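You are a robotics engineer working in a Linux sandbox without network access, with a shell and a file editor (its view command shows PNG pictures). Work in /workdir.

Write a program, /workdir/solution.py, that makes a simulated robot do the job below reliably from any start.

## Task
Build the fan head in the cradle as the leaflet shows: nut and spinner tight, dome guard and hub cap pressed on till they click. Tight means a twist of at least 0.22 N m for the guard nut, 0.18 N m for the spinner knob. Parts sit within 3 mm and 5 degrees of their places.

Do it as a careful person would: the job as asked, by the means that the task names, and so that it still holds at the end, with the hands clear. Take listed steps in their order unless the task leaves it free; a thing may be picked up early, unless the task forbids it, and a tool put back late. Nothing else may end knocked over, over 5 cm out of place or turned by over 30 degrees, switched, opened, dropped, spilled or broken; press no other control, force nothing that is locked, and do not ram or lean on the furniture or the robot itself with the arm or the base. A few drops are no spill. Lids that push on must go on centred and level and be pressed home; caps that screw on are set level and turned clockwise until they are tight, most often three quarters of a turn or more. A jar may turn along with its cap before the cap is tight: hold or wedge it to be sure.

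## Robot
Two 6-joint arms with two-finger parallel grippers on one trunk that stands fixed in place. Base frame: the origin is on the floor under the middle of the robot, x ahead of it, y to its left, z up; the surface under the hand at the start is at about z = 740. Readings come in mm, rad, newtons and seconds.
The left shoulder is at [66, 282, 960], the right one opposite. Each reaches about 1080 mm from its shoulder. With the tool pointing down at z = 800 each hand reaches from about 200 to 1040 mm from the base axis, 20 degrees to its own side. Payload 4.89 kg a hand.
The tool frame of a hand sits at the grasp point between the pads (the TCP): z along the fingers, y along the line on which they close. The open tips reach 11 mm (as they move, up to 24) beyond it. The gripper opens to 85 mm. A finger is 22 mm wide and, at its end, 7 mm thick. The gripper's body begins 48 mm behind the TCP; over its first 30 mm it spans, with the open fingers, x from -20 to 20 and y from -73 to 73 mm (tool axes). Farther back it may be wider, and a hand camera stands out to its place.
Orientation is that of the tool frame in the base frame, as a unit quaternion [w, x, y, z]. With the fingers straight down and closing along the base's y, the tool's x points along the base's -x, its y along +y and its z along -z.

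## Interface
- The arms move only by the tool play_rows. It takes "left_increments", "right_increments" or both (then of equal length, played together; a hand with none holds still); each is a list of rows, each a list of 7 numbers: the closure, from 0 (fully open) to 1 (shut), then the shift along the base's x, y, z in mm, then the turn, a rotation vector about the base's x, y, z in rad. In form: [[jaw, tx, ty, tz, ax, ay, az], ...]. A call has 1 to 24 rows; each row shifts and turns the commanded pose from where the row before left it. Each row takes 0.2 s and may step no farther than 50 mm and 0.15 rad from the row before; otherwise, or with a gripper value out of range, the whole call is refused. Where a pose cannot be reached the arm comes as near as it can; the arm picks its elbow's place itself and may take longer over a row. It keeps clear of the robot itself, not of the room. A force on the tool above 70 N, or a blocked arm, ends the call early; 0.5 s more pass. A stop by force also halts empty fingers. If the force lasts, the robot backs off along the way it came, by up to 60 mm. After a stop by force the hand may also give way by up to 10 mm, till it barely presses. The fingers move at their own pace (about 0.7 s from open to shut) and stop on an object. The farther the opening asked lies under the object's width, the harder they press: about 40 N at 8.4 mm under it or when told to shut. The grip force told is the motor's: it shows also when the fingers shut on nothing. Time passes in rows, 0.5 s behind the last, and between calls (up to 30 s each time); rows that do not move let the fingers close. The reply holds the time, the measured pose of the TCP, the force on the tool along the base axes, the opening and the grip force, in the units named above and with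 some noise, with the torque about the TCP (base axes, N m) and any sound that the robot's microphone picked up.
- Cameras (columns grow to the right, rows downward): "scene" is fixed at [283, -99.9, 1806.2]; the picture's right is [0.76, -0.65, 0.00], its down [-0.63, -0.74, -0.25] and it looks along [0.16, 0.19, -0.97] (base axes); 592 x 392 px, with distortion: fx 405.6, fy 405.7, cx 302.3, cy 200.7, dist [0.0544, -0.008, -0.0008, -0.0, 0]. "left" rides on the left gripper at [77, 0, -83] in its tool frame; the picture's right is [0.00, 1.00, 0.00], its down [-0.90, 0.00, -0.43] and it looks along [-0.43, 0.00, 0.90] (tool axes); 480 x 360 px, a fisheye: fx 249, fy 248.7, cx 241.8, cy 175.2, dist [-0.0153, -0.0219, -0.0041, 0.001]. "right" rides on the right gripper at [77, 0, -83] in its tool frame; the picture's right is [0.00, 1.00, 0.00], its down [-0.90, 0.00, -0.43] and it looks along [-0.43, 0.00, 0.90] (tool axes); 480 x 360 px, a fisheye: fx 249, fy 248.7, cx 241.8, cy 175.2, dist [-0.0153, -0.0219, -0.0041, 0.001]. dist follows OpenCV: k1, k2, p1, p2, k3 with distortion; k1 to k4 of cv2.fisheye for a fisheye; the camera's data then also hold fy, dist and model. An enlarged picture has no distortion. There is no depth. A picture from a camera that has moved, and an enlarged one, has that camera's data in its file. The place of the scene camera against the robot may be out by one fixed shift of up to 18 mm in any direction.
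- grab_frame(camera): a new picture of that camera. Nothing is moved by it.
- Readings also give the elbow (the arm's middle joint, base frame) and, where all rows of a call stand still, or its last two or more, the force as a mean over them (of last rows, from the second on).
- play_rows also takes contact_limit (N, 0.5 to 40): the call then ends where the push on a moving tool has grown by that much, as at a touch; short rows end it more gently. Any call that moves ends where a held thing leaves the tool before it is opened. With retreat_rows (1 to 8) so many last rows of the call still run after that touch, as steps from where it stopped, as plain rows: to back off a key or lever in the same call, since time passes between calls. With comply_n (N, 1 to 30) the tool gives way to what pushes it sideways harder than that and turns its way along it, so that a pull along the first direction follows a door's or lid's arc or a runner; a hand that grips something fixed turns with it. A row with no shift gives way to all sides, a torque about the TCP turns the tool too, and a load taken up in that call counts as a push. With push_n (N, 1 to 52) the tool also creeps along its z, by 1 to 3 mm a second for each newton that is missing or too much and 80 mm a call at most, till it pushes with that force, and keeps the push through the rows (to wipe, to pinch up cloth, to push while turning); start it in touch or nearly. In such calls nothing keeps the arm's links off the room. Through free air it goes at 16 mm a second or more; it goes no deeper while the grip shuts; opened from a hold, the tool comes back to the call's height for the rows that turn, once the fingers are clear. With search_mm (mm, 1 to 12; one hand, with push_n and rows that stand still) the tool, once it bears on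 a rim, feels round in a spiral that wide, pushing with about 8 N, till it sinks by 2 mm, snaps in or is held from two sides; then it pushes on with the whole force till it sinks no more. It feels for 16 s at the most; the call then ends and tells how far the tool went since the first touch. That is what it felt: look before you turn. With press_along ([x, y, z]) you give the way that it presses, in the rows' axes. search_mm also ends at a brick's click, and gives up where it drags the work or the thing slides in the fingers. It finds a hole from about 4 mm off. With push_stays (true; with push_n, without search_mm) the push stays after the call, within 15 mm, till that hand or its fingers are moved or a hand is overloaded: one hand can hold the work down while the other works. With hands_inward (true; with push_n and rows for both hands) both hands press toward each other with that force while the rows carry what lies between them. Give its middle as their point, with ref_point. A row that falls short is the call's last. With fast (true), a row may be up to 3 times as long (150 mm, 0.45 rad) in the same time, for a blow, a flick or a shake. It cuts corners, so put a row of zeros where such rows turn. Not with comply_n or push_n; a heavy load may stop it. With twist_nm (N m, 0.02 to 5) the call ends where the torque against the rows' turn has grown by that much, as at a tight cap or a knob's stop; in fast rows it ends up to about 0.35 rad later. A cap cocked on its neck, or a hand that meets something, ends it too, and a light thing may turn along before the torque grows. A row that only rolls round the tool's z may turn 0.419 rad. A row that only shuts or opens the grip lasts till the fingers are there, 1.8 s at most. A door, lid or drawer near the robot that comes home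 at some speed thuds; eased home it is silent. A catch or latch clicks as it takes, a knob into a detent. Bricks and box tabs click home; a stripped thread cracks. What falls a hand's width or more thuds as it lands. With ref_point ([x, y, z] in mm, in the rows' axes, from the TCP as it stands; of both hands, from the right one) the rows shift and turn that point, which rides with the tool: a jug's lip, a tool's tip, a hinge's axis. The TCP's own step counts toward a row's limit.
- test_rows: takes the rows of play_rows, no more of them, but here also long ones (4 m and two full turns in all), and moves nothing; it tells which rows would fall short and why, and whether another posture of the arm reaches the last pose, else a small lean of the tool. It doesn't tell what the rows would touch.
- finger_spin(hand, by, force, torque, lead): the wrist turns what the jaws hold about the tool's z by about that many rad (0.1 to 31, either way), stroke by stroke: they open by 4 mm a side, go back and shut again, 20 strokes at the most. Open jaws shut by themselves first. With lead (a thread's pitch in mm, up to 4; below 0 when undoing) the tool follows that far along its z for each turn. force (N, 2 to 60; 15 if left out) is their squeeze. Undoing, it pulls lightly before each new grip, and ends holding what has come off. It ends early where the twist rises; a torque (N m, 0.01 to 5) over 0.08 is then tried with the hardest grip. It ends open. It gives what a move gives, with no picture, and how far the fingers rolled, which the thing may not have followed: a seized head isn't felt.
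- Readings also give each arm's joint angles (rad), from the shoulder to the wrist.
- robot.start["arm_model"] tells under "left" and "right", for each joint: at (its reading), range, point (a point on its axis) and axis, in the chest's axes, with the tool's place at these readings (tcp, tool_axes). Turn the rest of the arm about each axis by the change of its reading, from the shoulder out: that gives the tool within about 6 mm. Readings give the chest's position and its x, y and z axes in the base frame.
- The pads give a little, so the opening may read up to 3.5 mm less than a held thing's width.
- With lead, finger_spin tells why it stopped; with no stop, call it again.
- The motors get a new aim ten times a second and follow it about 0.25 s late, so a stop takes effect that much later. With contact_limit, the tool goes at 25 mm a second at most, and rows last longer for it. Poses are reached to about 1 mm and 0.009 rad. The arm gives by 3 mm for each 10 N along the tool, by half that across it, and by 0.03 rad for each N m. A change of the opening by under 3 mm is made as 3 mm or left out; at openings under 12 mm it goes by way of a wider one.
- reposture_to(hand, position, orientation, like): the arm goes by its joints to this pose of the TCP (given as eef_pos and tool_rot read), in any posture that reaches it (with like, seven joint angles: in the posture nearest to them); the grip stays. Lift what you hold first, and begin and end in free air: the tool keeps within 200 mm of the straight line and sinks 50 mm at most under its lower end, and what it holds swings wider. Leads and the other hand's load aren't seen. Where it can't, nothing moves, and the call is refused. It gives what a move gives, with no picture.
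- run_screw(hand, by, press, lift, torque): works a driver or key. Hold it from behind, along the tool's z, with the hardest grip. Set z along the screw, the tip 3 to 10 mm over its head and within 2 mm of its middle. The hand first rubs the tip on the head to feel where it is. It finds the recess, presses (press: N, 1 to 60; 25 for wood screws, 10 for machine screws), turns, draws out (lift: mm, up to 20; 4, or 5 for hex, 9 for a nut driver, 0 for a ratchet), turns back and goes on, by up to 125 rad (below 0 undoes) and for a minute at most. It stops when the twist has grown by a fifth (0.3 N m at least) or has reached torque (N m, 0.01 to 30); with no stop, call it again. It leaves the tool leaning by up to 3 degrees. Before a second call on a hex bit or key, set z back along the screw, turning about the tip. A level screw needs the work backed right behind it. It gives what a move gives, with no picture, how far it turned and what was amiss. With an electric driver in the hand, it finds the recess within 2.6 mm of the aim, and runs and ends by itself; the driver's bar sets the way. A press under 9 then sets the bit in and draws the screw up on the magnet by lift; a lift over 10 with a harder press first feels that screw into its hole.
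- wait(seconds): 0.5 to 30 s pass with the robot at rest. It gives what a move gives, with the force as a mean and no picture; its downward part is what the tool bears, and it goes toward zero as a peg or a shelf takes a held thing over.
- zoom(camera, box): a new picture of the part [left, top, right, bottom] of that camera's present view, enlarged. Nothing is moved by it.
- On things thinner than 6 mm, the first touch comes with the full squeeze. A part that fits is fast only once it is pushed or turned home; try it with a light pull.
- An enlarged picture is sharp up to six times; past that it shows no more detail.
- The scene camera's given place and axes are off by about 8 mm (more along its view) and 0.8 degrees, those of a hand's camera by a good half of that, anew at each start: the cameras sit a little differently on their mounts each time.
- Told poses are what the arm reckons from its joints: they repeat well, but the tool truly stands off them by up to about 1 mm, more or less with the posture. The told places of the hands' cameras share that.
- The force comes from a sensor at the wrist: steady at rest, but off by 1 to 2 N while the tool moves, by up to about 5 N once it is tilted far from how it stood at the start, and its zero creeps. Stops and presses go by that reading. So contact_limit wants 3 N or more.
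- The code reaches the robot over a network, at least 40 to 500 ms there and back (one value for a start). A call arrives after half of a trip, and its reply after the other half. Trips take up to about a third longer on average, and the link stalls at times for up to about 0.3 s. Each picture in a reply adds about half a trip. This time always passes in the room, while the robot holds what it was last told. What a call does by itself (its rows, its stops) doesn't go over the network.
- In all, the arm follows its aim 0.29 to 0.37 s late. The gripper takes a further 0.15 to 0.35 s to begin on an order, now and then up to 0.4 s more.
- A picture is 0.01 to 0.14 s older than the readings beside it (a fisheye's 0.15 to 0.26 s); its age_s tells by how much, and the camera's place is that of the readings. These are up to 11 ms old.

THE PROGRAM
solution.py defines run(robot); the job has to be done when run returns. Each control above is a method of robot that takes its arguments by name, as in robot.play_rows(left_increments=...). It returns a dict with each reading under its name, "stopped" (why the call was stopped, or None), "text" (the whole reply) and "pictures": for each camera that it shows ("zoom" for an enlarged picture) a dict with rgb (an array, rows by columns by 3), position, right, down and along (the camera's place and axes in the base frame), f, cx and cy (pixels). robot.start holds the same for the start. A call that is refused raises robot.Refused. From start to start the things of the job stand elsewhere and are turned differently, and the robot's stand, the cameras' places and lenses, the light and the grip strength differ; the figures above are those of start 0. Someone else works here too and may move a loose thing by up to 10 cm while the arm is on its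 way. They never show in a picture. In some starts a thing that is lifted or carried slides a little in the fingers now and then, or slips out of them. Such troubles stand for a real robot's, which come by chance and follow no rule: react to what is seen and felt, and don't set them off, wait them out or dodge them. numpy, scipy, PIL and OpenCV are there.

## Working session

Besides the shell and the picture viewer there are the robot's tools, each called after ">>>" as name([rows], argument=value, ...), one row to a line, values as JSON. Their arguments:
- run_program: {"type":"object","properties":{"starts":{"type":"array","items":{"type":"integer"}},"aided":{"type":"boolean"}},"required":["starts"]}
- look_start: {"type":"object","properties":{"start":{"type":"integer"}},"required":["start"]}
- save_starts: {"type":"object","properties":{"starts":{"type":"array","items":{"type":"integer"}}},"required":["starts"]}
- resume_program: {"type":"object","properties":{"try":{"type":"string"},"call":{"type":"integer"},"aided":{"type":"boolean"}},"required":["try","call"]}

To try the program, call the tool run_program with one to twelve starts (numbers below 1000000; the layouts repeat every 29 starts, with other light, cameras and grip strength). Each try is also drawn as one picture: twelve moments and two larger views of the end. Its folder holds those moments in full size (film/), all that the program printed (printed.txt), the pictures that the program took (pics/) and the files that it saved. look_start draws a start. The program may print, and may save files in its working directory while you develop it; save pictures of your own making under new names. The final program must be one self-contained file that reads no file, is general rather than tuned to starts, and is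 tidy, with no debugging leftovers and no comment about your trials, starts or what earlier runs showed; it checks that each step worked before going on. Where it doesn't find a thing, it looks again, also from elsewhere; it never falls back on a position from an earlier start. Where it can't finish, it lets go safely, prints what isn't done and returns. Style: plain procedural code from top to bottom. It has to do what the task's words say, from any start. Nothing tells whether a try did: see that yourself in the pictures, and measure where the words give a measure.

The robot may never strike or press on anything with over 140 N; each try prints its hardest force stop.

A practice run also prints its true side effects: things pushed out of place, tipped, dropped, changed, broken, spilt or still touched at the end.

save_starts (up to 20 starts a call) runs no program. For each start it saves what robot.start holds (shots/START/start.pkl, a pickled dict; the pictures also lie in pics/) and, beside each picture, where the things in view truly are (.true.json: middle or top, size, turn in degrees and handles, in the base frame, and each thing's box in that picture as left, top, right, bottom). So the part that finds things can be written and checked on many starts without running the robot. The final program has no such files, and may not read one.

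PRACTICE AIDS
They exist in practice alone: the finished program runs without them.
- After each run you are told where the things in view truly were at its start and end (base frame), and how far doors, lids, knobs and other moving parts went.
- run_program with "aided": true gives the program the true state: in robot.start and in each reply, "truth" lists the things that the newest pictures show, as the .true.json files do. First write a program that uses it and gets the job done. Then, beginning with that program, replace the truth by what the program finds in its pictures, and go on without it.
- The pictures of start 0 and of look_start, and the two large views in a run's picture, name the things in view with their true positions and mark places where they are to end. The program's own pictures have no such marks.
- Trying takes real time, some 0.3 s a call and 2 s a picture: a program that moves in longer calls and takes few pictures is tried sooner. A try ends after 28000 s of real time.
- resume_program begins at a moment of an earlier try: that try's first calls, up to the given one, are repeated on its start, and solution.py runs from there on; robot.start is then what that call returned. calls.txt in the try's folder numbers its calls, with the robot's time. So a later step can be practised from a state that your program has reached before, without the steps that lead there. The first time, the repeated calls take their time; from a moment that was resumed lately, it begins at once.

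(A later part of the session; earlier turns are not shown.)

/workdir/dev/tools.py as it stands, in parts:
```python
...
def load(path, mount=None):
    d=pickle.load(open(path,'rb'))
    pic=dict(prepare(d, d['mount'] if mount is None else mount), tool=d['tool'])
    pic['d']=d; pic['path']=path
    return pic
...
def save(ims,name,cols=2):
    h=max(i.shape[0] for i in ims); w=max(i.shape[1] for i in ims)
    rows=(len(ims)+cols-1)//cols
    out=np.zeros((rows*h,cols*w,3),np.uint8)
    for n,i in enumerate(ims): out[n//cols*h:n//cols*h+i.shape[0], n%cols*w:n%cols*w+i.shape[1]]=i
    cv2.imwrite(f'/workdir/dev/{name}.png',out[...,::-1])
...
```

View /workdir/dev/m1.png

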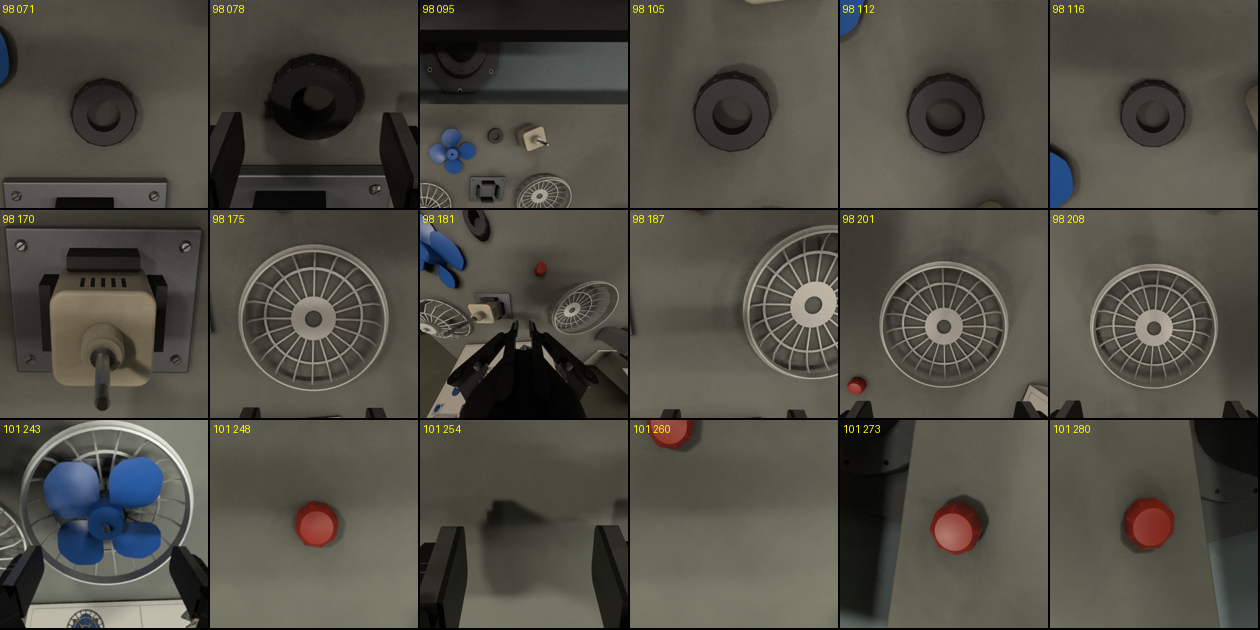

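>>> run_program(starts=[1007,2113,3250,4321,5874,6009,7466,8138,9592,10777,20311,31415])

```text
start 1007: the program ran to its end; ended at 840 s after 278 calls; force stops 0; side effects: none; picture: runs/048_start1007/film.png
truly, at the start (base frame, mm): fan motor middle [580.0, 51.0, 797.0], turned 62.0 degrees; bowl guard middle [539.0, 353.0, 759.0], turned -3.0 degrees; fan impeller middle [355.0, 146.0, 754.0], turned 72.0 degrees; guard nut middle [323.0, 290.0, 746.0], turned 16.0 degrees; spinner knob middle [538.0, 185.0, 748.0], turned -76.0 degrees; dome guard middle [523.0, -99.0, 769.0], turned -94.0 degrees; hub cap middle [355.0, -209.0, 746.0], turned 78.0 degrees; leaflet middle [814.0, 74.0, 873.0], turned -89.0 degrees; blue plug middle [485.0, 571.0, 747.0], turned -90.0 degrees; green plug middle [430.0, 571.0, 747.0], turned -90.0 degrees; red plug middle [375.0, 559.0, 747.0], turned -90.0 degrees
truly, at the end (base frame, mm): fan motor middle [490.0, 70.0, 805.0], turned 92.0 degrees; bowl guard middle [490.0, 70.0, 822.0], turned -1.0 degrees; fan impeller middle [490.0, 70.0, 836.0], turned 73.0 degrees; guard nut middle [490.0, 70.0, 812.0], turned -4.0 degrees; spinner knob middle [490.0, 70.0, 858.0], turned -140.0 degrees; dome guard middle [490.0, 70.0, 862.0], turned -105.0 degrees; hub cap middle [490.0, 70.0, 890.0], turned 77.0 degrees; red plug middle [375.0, 559.0, 747.0], turned -90.0 degrees; green plug middle [430.0, 571.0, 747.0], turned -90.0 degrees; yellow plug middle [320.0, 559.0, 747.0], turned -90.0 degrees; blue plug middle [485.0, 571.0, 747.0], turned -90.0 degrees; leaflet middle [814.0, 74.0, 873.0], turned -89.0 degrees
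The fan head is built: nut and spinner are tight, dome guard and hub cap have clicked.

start 2113: the program ran to its end; ended at 865 s after 297 calls; force stops 0; side effects: none; picture: runs/048_start2113/film.png
truly, at the start (base frame, mm): fan motor middle [321.0, 270.0, 797.0], turned 125.0 degrees; bowl guard middle [503.0, 294.0, 759.0], turned 100.0 degrees; fan impeller middle [272.0, -142.0, 754.0], turned -67.0 degrees; guard nut middle [326.0, 105.0, 746.0], turned 4.0 degrees; spinner knob middle [501.0, 30.0, 748.0], turned 180.0 degrees; dome guard middle [506.0, -161.0, 769.0], turned -31.0 degrees; hub cap middle [301.0, -276.0, 746.0], turned 125.0 degrees; leaflet middle [742.0, -2.0, 873.0], turned -88.0 degrees
truly, at the end (base frame, mm): fan motor middle [440.0, 20.0, 805.0], turned 92.0 degrees; bowl guard middle [440.0, 20.0, 822.0], turned -37.0 degrees; fan impeller middle [440.0, 20.0, 836.0], turned -67.0 degrees; guard nut middle [440.0, 20.0, 812.0], turned 17.0 degrees; spinner knob middle [440.0, 20.0, 858.0], turned 160.0 degrees; dome guard middle [440.0, 20.0, 862.0], turned -31.0 degrees; hub cap middle [440.0, 20.0, 890.0], turned 125.0 degrees; green plug middle [380.0, 521.0, 747.0], turned -90.0 degrees; blue plug middle [435.0, 521.0, 747.0], turned -90.0 degrees; red plug middle [325.0, 509.0, 747.0], turned -90.0 degrees; yellow plug middle [270.0, 509.0, 747.0], turned -90.0 degrees; leaflet middle [742.0, -2.0, 873.0], turned -88.0 degrees
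The fan head is built: nut and spinner are tight, dome guard and hub cap have clicked.

start 3250: the program ran to its end; ended at 844 s after 271 calls; force stops 0; side effects: none; picture: runs/048_start3250/film.png
truly, at the start (base frame, mm): fan motor middle [391.0, 339.0, 797.0], turned 44.0 degrees; bowl guard middle [609.0, 319.0, 759.0], turned -82.0 degrees; fan impeller middle [386.0, -53.0, 754.0], turned 83.0 degrees; guard nut middle [405.0, 221.0, 746.0], turned -173.0 degrees; spinner knob middle [455.0, 118.0, 748.0], turned -75.0 degrees; dome guard middle [575.0, -108.0, 769.0], turned -78.0 degrees; hub cap middle [430.0, -166.0, 746.0], turned -168.0 degrees; leaflet middle [865.0, 29.0, 873.0], turned -88.0 degrees; blue plug middle [535.0, 571.0, 747.0], turned -90.0 degrees; green plug middle [480.0, 571.0, 747.0], turned -90.0 degrees; red plug middle [425.0, 559.0, 747.0], turned -90.0 degrees
truly, at the end (base frame, mm): fan motor middle [540.0, 70.0, 805.0], turned 2.0 degrees; bowl guard middle [540.0, 70.0, 822.0], turned -80.0 degrees; fan impeller middle [540.0, 70.0, 836.0], turned 83.0 degrees; guard nut middle [540.0, 70.0, 812.0], turned 170.0 degrees; spinner knob middle [540.0, 70.0, 858.0], turned -99.0 degrees; dome guard middle [540.0, 70.0, 862.0], turned -78.0 degrees; hub cap middle [540.0, 70.0, 890.0], turned -167.0 degrees; red plug middle [425.0, 559.0, 747.0], turned -90.0 degrees; yellow plug middle [370.0, 559.0, 747.0], turned -90.0 degrees; green plug middle [480.0, 571.0, 747.0], turned -90.0 degrees; blue plug middle [535.0, 571.0, 747.0], turned -90.0 degrees; leaflet middle [865.0, 29.0, 873.0], turned -88.0 degrees
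The fan head is built: nut and spinner are tight, dome guard and hub cap have clicked.

start 4321: the program ran to its end; ended at 804 s after 277 calls; force stops 0; side effects: none; picture: runs/048_start4321/film.png
truly, at the start (base frame, mm): fan motor middle [297.0, 148.0, 797.0], turned 149.0 degrees; bowl guard middle [477.0, 260.0, 759.0], turned -166.0 degrees; fan impeller middle [311.0, -207.0, 754.0], turned -37.0 degrees; guard nut middle [308.0, 288.0, 746.0], turned -143.0 degrees; spinner knob middle [509.0, 89.0, 748.0], turned 122.0 degrees; dome guard middle [551.0, -219.0, 769.0], turned -57.0 degrees; hub cap middle [365.0, 62.0, 746.0], turned 141.0 degrees; light switch rocker middle [935.0, 550.0, 1193.0], turned to 7.0 degrees (shut -7.0, open 7.0); leaflet middle [808.0, 19.0, 873.0], turned -91.0 degrees; blue plug middle [485.0, 471.0, 747.0], turned -90.0 degrees; green plug middle [430.0, 471.0, 747.0], turned -90.0 degrees; wiring chart middle [821.0, 700.0, 908.0], turned -90.0 degrees
truly, at the end (base frame, mm): fan motor middle [490.0, -30.0, 805.0], turned -178.0 degrees; bowl guard middle [490.0, -30.0, 822.0], turned 97.0 degrees; fan impeller middle [490.0, -30.0, 836.0], turned -37.0 degrees; guard nut middle [490.0, -30.0, 812.0], turned -174.0 degrees; spinner knob middle [490.0, -30.0, 858.0], turned 86.0 degrees; dome guard middle [490.0, -30.0, 862.0], turned -57.0 degrees; hub cap middle [490.0, -30.0, 890.0], turned 147.0 degrees; leaflet middle [808.0, 19.0, 873.0], turned -91.0 degrees
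truly, parts that move: light switch rocker turns from -7 (shut) to 7 (open) degrees: 7 at the start, 7 to 7 on the way, 7 at the end
The fan head is built: nut and spinner are tight, dome guard and hub cap have clicked.

start 5874: the program ran to its end; ended at 816 s after 285 calls; force stops 0; side effects: none; picture: runs/048_start5874/film.png
truly, at the start (base frame, mm): fan motor middle [709.0, 199.0, 797.0], turned -58.0 degrees; bowl guard middle [704.0, 3.0, 759.0], turned -145.0 degrees; fan impeller middle [447.0, -29.0, 754.0], turned 75.0 degrees; guard nut middle [525.0, 99.0, 746.0], turned 27.0 degrees; spinner knob middle [656.0, 156.0, 748.0], turned 123.0 degrees; dome guard middle [492.0, -265.0, 769.0], turned -140.0 degrees; hub cap middle [653.0, -195.0, 746.0], turned -29.0 degrees; yellow plug middle [834.0, 381.0, 747.0], turned -135.0 degrees
truly, at the end (base frame, mm): fan motor middle [608.0, -85.0, 805.0], turned -44.0 degrees; bowl guard middle [608.0, -85.0, 822.0], turned -141.0 degrees; fan impeller middle [608.0, -85.0, 836.0], turned 74.0 degrees; guard nut middle [608.0, -85.0, 812.0], turned 8.0 degrees; spinner knob middle [608.0, -85.0, 858.0], turned 102.0 degrees; dome guard middle [608.0, -85.0, 862.0], turned -141.0 degrees; hub cap middle [608.0, -85.0, 890.0], turned -100.0 degrees; leaflet middle [881.0, -229.0, 873.0], turned -142.0 degrees
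The fan head is built: nut and spinner are tight, dome guard and hub cap have clicked.

start 6009: the program ran to its end; ended at 800 s after 257 calls; force stops 0; side effects: none; picture: runs/048_start6009/film.png
truly, at the start (base frame, mm): fan motor middle [348.0, 146.0, 797.0], turned -180.0 degrees; bowl guard middle [521.0, 136.0, 759.0], turned 147.0 degrees; fan impeller middle [346.0, -122.0, 754.0], turned -165.0 degrees; guard nut middle [327.0, 62.0, 746.0], turned 134.0 degrees; spinner knob middle [449.0, 329.0, 748.0], turned 134.0 degrees; dome guard middle [562.0, -202.0, 769.0], turned -84.0 degrees; hub cap middle [390.0, -289.0, 746.0], turned -160.0 degrees; blue plug middle [535.0, 471.0, 747.0], turned -90.0 degrees; green plug middle [480.0, 471.0, 747.0], turned -90.0 degrees; leaflet middle [795.0, -115.0, 873.0], turned -91.0 degrees; red plug middle [425.0, 459.0, 747.0], turned -90.0 degrees; yellow plug middle [370.0, 459.0, 747.0], turned -90.0 degrees; wiring chart middle [871.0, 700.0, 908.0], turned -90.0 degrees
truly, at the end (base frame, mm): fan motor middle [540.0, -30.0, 805.0], turned -178.0 degrees; bowl guard middle [540.0, -30.0, 822.0], turned 158.0 degrees; fan impeller middle [540.0, -30.0, 836.0], turned -166.0 degrees; guard nut middle [540.0, -30.0, 812.0], turned 117.0 degrees; spinner knob middle [540.0, -30.0, 858.0], turned 111.0 degrees; dome guard middle [540.0, -30.0, 862.0], turned -84.0 degrees; hub cap middle [540.0, -30.0, 890.0], turned -159.0 degrees; red plug middle [425.0, 459.0, 747.0], turned -90.0 degrees; yellow plug middle [370.0, 459.0, 747.0], turned -90.0 degrees; green plug middle [480.0, 471.0, 747.0], turned -90.0 degrees; blue plug middle [535.0, 471.0, 747.0], turned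 -90.0 degrees; leaflet middle [795.0, -115.0, 873.0], turned -91.0 degrees
The fan head is built: nut and spinner are tight, dome guard and hub cap have clicked.

start 7466: the program ran to its end; ended at 787 s after 251 calls; force stops 0; side effects: none; picture: runs/048_start7466/film.png
truly, at the start (base frame, mm): fan motor middle [426.0, 252.0, 797.0], turned 91.0 degrees; bowl guard middle [358.0, 502.0, 759.0], turned 176.0 degrees; fan impeller middle [318.0, 116.0, 754.0], turned 80.0 degrees; guard nut middle [546.0, 307.0, 746.0], turned 161.0 degrees; spinner knob middle [304.0, 247.0, 748.0], turned -15.0 degrees; dome guard middle [503.0, -6.0, 769.0], turned -92.0 degrees; hub cap middle [364.0, -129.0, 746.0], turned -28.0 degrees; leaflet middle [776.0, 121.0, 873.0], turned -79.0 degrees; blue plug middle [485.0, 671.0, 747.0], turned -90.0 degrees; green plug middle [430.0, 671.0, 747.0], turned -90.0 degrees; red plug middle [375.0, 659.0, 747.0], turned -90.0 degrees; yellow plug middle [320.0, 659.0, 747.0], turned -90.0 degrees
truly, at the end (base frame, mm): fan motor middle [490.0, 170.0, 805.0], turned 91.0 degrees; bowl guard middle [490.0, 171.0, 822.0], turned 67.0 degrees; fan impeller middle [490.0, 170.0, 836.0], turned 79.0 degrees; guard nut middle [490.0, 170.0, 812.0], turned -138.0 degrees; spinner knob middle [490.0, 170.0, 858.0], turned -37.0 degrees; dome guard middle [490.0, 171.0, 862.0], turned -92.0 degrees; hub cap middle [490.0, 171.0, 890.0], turned -29.0 degrees; red plug middle [375.0, 659.0, 747.0], turned -90.0 degrees; leaflet middle [776.0, 121.0, 873.0], turned -79.0 degrees; green plug middle [430.0, 671.0, 747.0], turned -90.0 degrees; yellow plug middle [320.0, 659.0, 747.0], turned -90.0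 degrees; blue plug middle [485.0, 671.0, 747.0], turned -90.0 degrees
The fan head is built: nut and spinner are tight, dome guard and hub cap have clicked.

start 8138: the program ran to its end; ended at 1015 s after 337 calls; force stops 0; side effects: none; picture: runs/048_start8138/film.png
truly, at the start (base frame, mm): fan motor middle [325.0, 260.0, 797.0], turned 8.0 degrees; bowl guard middle [462.0, 257.0, 759.0], turned 5.0 degrees; fan impeller middle [283.0, -149.0, 754.0], turned 89.0 degrees; guard nut middle [420.0, 115.0, 746.0], turned 51.0 degrees; spinner knob middle [336.0, 61.0, 748.0], turned -74.0 degrees; dome guard middle [471.0, -139.0, 769.0], turned -2.0 degrees; hub cap middle [294.0, -263.0, 746.0], turned 117.0 degrees; leaflet middle [733.0, 50.0, 873.0], turned -89.0 degrees; blue plug middle [435.0, 521.0, 747.0], turned -90.0 degrees; green plug middle [380.0, 521.0, 747.0], turned -90.0 degrees
truly, at the end (base frame, mm): fan motor middle [440.0, 20.0, 805.0], turned 2.0 degrees; bowl guard middle [440.0, 21.0, 822.0], turned -108.0 degrees; fan impeller middle [440.0, 20.0, 836.0], turned 90.0 degrees; guard nut middle [440.0, 20.0, 812.0], turned 161.0 degrees; spinner knob middle [440.0, 20.0, 858.0], turned -87.0 degrees; dome guard middle [440.0, 21.0, 862.0], turned 28.0 degrees; hub cap middle [440.0, 21.0, 890.0], turned 116.0 degrees; green plug middle [380.0, 521.0, 747.0], turned -90.0 degrees; blue plug middle [435.0, 521.0, 747.0], turned -90.0 degrees; red plug middle [325.0, 509.0, 747.0], turned -90.0 degrees; yellow plug middle [270.0, 509.0, 747.0], turned -90.0 degrees; leaflet middle [733.0, 50.0, 873.0], turned -89.0 degrees
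The fan head is built: nut and spinner are tight, dome guard and hub cap have clicked.

start 9592: the program ran to its end; ended at 840 s after 289 calls; force stops 0; side effects: none; picture: runs/048_start9592/film.png
truly, at the start (base frame, mm): fan motor middle [579.0, 152.0, 797.0], turned 179.0 degrees; bowl guard middle [515.0, 284.0, 759.0], turned 2.0 degrees; fan impeller middle [425.0, 60.0, 754.0], turned -43.0 degrees; guard nut middle [389.0, 256.0, 746.0], turned 6.0 degrees; spinner knob middle [417.0, -278.0, 748.0], turned 168.0 degrees; dome guard middle [615.0, -155.0, 769.0], turned -96.0 degrees; hub cap middle [431.0, -216.0, 746.0], turned -10.0 degrees; leaflet middle [836.0, 35.0, 873.0], turned -86.0 degrees
truly, at the end (base frame, mm): fan motor middle [540.0, 20.0, 805.0], turned -178.0 degrees; bowl guard middle [540.0, 20.0, 822.0], turned 4.0 degrees; fan impeller middle [540.0, 20.0, 836.0], turned -33.0 degrees; guard nut middle [540.0, 20.0, 812.0], turned -10.0 degrees; spinner knob middle [540.0, 20.0, 858.0], turned 116.0 degrees; dome guard middle [540.0, 20.0, 862.0], turned -99.0 degrees; hub cap middle [540.0, 20.0, 892.0], turned -10.0 degrees; red plug middle [425.0, 509.0, 747.0], turned -90.0 degrees; yellow plug middle [370.0, 509.0, 747.0], turned -90.0 degrees; green plug middle [480.0, 521.0, 747.0], turned -90.0 degrees; blue plug middle [535.0, 521.0, 747.0], turned -90.0 degrees; leaflet middle [836.0, 35.0, 873.0], turned -86.0 degrees
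The fan head is built: nut and spinner are tight, dome guard and hub cap have clicked.

start 10777: the program ran to its end; ended at 915 s after 302 calls; force stops 0; side effects: none; picture: runs/048_start10777/film.png
truly, at the start (base frame, mm): fan motor middle [325.0, 260.0, 797.0], turned 8.0 degrees; bowl guard middle [462.0, 257.0, 759.0], turned 5.0 degrees; fan impeller middle [283.0, -149.0, 754.0], turned 89.0 degrees; guard nut middle [420.0, 115.0, 746.0], turned 51.0 degrees; spinner knob middle [336.0, 61.0, 748.0], turned -74.0 degrees; dome guard middle [471.0, -140.0, 769.0], turned -2.0 degrees; hub cap middle [294.0, -263.0, 746.0], turned 117.0 degrees; leaflet middle [733.0, 50.0, 873.0], turned -89.0 degrees; blue plug middle [435.0, 521.0, 747.0], turned -90.0 degrees
truly, at the end (base frame, mm): fan motor middle [440.0, 20.0, 805.0], turned 1.0 degrees; bowl guard middle [440.0, 20.0, 822.0], turned 5.0 degrees; fan impeller middle [441.0, 20.0, 836.0], turned 90.0 degrees; guard nut middle [440.0, 20.0, 812.0], turned 161.0 degrees; spinner knob middle [440.0, 20.0, 858.0], turned -87.0 degrees; dome guard middle [440.0, 20.0, 862.0], turned 28.0 degrees; hub cap middle [440.0, 20.0, 890.0], turned 117.0 degrees; green plug middle [380.0, 521.0, 747.0], turned -90.0 degrees; blue plug middle [435.0, 521.0, 747.0], turned -90.0 degrees; red plug middle [325.0, 509.0, 747.0], turned -90.0 degrees; yellow plug middle [270.0, 509.0, 747.0], turned -90.0 degrees; leaflet middle [733.0, 50.0, 873.0], turned -89.0 degrees
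The fan head is built: nut and spinner are tight, dome guard and hub cap have clicked.

start 20311: the program ran to its end; ended at 1224 s after 411 calls; force stops 0; side effects: none; picture: runs/048_start20311/film.png
truly, at the start (base frame, mm): fan motor middle [369.0, 167.0, 797.0], turned -156.0 degrees; bowl guard middle [567.0, 248.0, 759.0], turned 125.0 degrees; fan impeller middle [416.0, -40.0, 754.0], turned -86.0 degrees; guard nut middle [449.0, 82.0, 746.0], turned 32.0 degrees; spinner knob middle [643.0, 34.0, 748.0], turned 151.0 degrees; dome guard middle [598.0, -130.0, 769.0], turned -84.0 degrees; hub cap middle [450.0, -175.0, 746.0], turned 29.0 degrees; leaflet middle [822.0, 86.0, 873.0], turned -85.0 degrees; blue plug middle [535.0, 571.0, 747.0], turned -90.0 degrees
truly, at the end (base frame, mm): fan motor middle [540.0, 70.0, 805.0], turned -179.0 degrees; bowl guard middle [540.0, 70.0, 822.0], turned 10.0 degrees; fan impeller middle [540.0, 70.0, 836.0], turned -87.0 degrees; guard nut middle [540.0, 70.0, 812.0], turned 133.0 degrees; spinner knob middle [540.0, 70.0, 858.0], turned 124.0 degrees; dome guard middle [540.0, 70.0, 862.0], turned -84.0 degrees; hub cap middle [540.0, 70.0, 890.0], turned 29.0 degrees; red plug middle [425.0, 559.0, 747.0], turned -90.0 degrees; yellow plug middle [370.0, 559.0, 747.0], turned -90.0 degrees; green plug middle [480.0, 571.0, 747.0], turned -90.0 degrees; blue plug middle [535.0, 571.0, 747.0], turned -90.0 degrees; leaflet middle [822.0, 86.0, 873.0], turned -85.0 degrees
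The fan head is built: nut and spinner are tight, dome guard and hub cap have clicked.

start 31415: the program ran to its end; ended at 923 s after 336 calls; force stops 0; side effects: none; picture: runs/048_start31415/film.png
truly, at the start (base frame, mm): fan motor middle [570.0, 140.0, 797.0], turned -99.0 degrees; bowl guard middle [548.0, 366.0, 759.0], turned -159.0 degrees; fan impeller middle [352.0, -70.0, 754.0], turned -70.0 degrees; guard nut middle [406.0, 59.0, 746.0], turned -77.0 degrees; spinner knob middle [452.0, 142.0, 748.0], turned 9.0 degrees; dome guard middle [542.0, -113.0, 769.0], turned -86.0 degrees; hub cap middle [320.0, -208.0, 746.0], turned -174.0 degrees; leaflet middle [772.0, 9.0, 873.0], turned -96.0 degrees
truly, at the end (base frame, mm): fan motor middle [490.0, 70.0, 805.0], turned -88.0 degrees; bowl guard middle [490.0, 70.0, 822.0], turned 75.0 degrees; fan impeller middle [490.0, 70.0, 836.0], turned -157.0 degrees; guard nut middle [490.0, 70.0, 812.0], turned -93.0 degrees; spinner knob middle [490.0, 70.0, 858.0], turned 86.0 degrees; dome guard middle [490.0, 70.0, 862.0], turned -86.0 degrees; hub cap middle [490.0, 70.0, 890.0], turned -174.0 degrees; red plug middle [375.0, 559.0, 747.0], turned -90.0 degrees; green plug middle [430.0, 571.0, 747.0], turned -90.0 degrees; yellow plug middle [320.0, 559.0, 747.0], turned -90.0 degrees; blue plug middle [485.0, 571.0, 747.0], turned -90.0 degrees; leaflet middle [772.0, 9.0, 873.0], turned -96.0 degrees
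The fan head is built: nut and spinner are tight, dome guard and hub cap have clicked.
```

```bash
cd /workdir && cmp solution.py dev/final_v3.py && cmp solution.py runs/048_start31415/solution.py && echo same && python3 - <<'EOF'
import json,glob
from PIL import Image, ImageDraw
ds=sorted(glob.glob('runs/048_*'),key=lambda s:int(s.split('start')[1]))
for d in ds:
    z=[json.load(open(f))['position'][2]-823 for f in sorted(glob.glob(d+'/pics/*zoom*.json'))]
    print(d.split('_')[1],' '.join(('W' if abs(v-360)<12 else f'{v:.0f}') for v in z[18:]))
ds=sorted(glob.glob('runs/047_*'),key=lambda s:int(s.split('start')[1]))+ds
im=Image.new('RGB',(8*160,3*160))
for k,d in enumerate(ds):
    p=Image.open(sorted(glob.glob(d+'/pics/*zoom*.png'))[-1]).convert('RGB').resize((158,158)); ImageDraw.Draw(p).text((3,3),d.split('start')[1],fill='yellow'); im.paste(p,(k%8*160,k//8*160))
im.save('dev/m1.png')
EOF
```

```text
same
start1007 W 249 53 248 250 151 132 166 249 77 197 166 249 48 165 166 249 63 182 166 249 53 166 170 250 94 211 196 250 49 196 202
start2113 W 249 76 249 53 249 248 151 134 166 249 76 197 165 248 48 164 166 250 66 185 167 248 53 168 170 250 94 210 196 250 49 197 202
start3250 W 250 53 249 249 151 132 166 250 76 197 167 249 48 165 166 250 64 183 167 249 52 167 170 249 94 211 196 250 49 196 201
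start4321 W 249 53 249 249 151 134 166 249 76 197 166 249 48 165 166 251 66 184 168 249 53 167 170 250 94 210 197 250 49 194 200
start5874 W 250 49 250 249 151 132 166 249 77 196 167 249 50 167 166 250 63 183 167 249 53 169 170 250 94 210 196 250 50 196 201
start6009 W 249 151 133 166 248 77 196 166 248 48 164 166 250 64 183 167 249 53 168 170 250 94 210 196 251 49 196 201
start7466 W 249 152 134 166 249 76 196 166 249 50 168 166 249 64 182 166 250 53 168 170 251 94 211 196 250 49 196 201
start8138 W 249 49 249 248 53 249 249 151 132 166 249 76 196 165 248 48 164 166 250 66 251 W W W W 200 201 201 200 250 66 186 168 250 54 167 171 250 94 210 196 250 49 197 201
start9592 W 250 151 134 166 248 77 196 166 249 48 165 166 250 65 184 166 250 54 168 171 250 94 W W W W 200 200 200 200 250 251 94 210 196 250 49 195 203
start10777 W 250 48 249 250 53 250 249 151 132 166 249 76 195 166 248 48 164 166 250 66 186 168 250 54 169 172 250 94 210 196 251 50 197 201
start20311 W 249 48 249 249 52 249 250 152 132 166 249 77 196 166 248 48 248 W W W W 199 199 198 199 203 202 202 202 249 -12 W W W W 199 199 199 199 199 199 199 199 199 199 198 198 248 75 249 48 164 166 250 64 184 167 249 53 168 170 251 94 210 197 250 50 197 201
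start31415 W 249 48 249 249 53 249 249 151 133 166 249 76 196 165 248 48 165 166 250 66 185 166 249 53 249 W W W W 200 200 199 199 249 53 168 170 250 94 210 196 250 49 197 201
```

View /workdir/dev/m1.png

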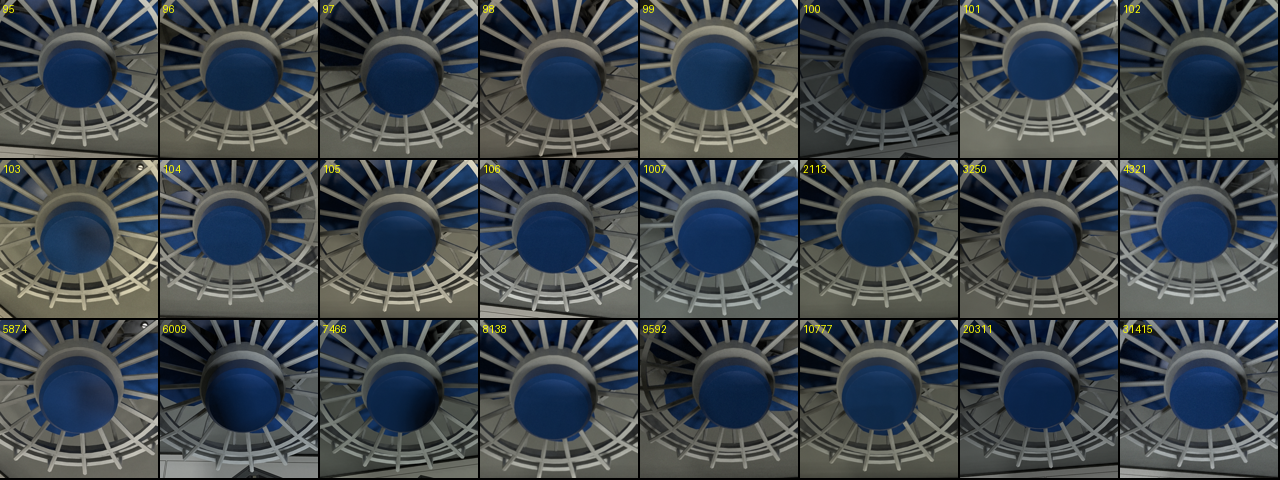

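```bash
cd /workdir && python3 - <<'EOF'
import glob
from PIL import Image, ImageDraw
rows=[('9592',[39,40,41,42,45,46,49,50]),('20311',[33,34,35,36,37,42,49,50]),('20311',[51,52,53,56,60,64,67,68])]
im=Image.new('RGB',(8*170,3*170))
for r,(s,idx) in enumerate(rows):
    fs=sorted(glob.glob(f'runs/048_start{s}/pics/*zoom*.png'))
    for c,i in enumerate(idx):
        p=Image.open(fs[i]).convert('RGB').resize((168,168)); ImageDraw.Draw(p).text((3,3),f'{s} #{i}',fill='yellow'); im.paste(p,(c*170,r*170))
im.save('dev/m1.png')
L=open('runs/048_start20311/calls.txt').read().split('\n')
z=[k for k,l in enumerate(L) if l.endswith('zoom')]
print('; '.join(l.split(' ',1)[1].replace(' s ',' ').replace('play_rows','p') for l in L[z[50]:z[51]+1]))
EOF
```

```text
444.6 zoom; 447.0 p; 447.3 zoom
```

View /workdir/dev/m1.png

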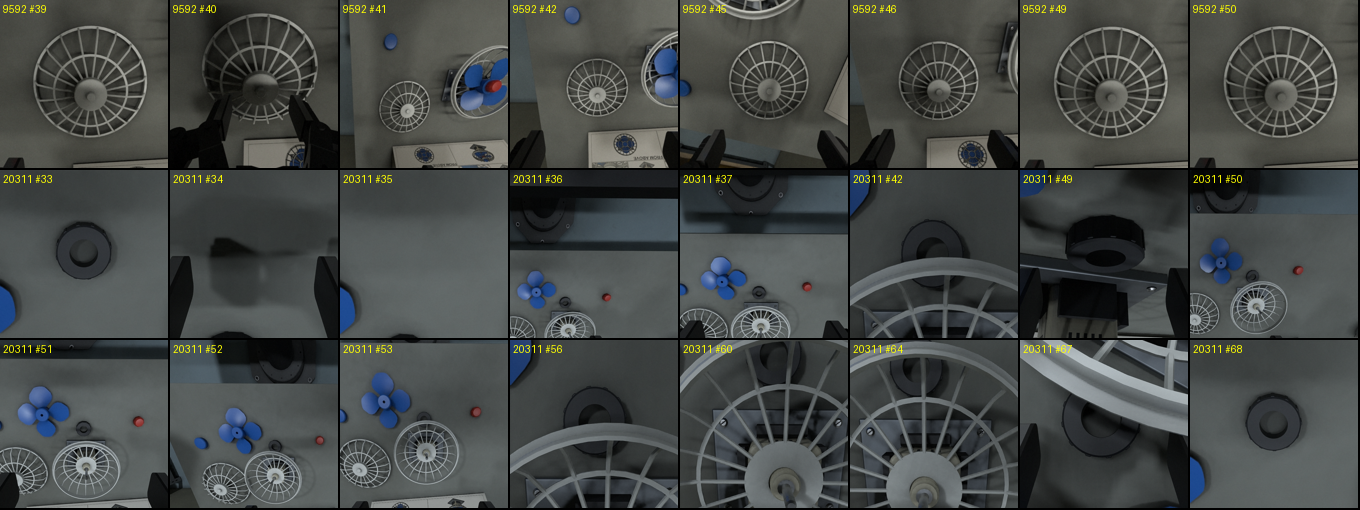

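```bash
cd /workdir && python3 - <<'EOF'
for s,k in (('20311',49),('9592',40)):
    L=open(f'runs/048_start{s}/calls.txt').read().split('\n')
    z=[i for i,l in enumerate(L) if l.endswith('zoom')]
    print(s,'; '.join(l.split(' ',1)[1].replace(' s ',' ').replace('play_rows','p') for l in L[z[k]:z[k+1]+1]))
EOF
```

```text
20311 434.5 zoom; 437.5 p; 440.1 p; 442.7 p; 444.2 p; 444.6 zoom
9592 682.6 zoom; 684.0 p; 687.1 p; 689.3 p; 690.5 p; 691.5 p; 692.8 p; 694.9 p; 696.6 p; 698.0 p; 698.1 zoom
```

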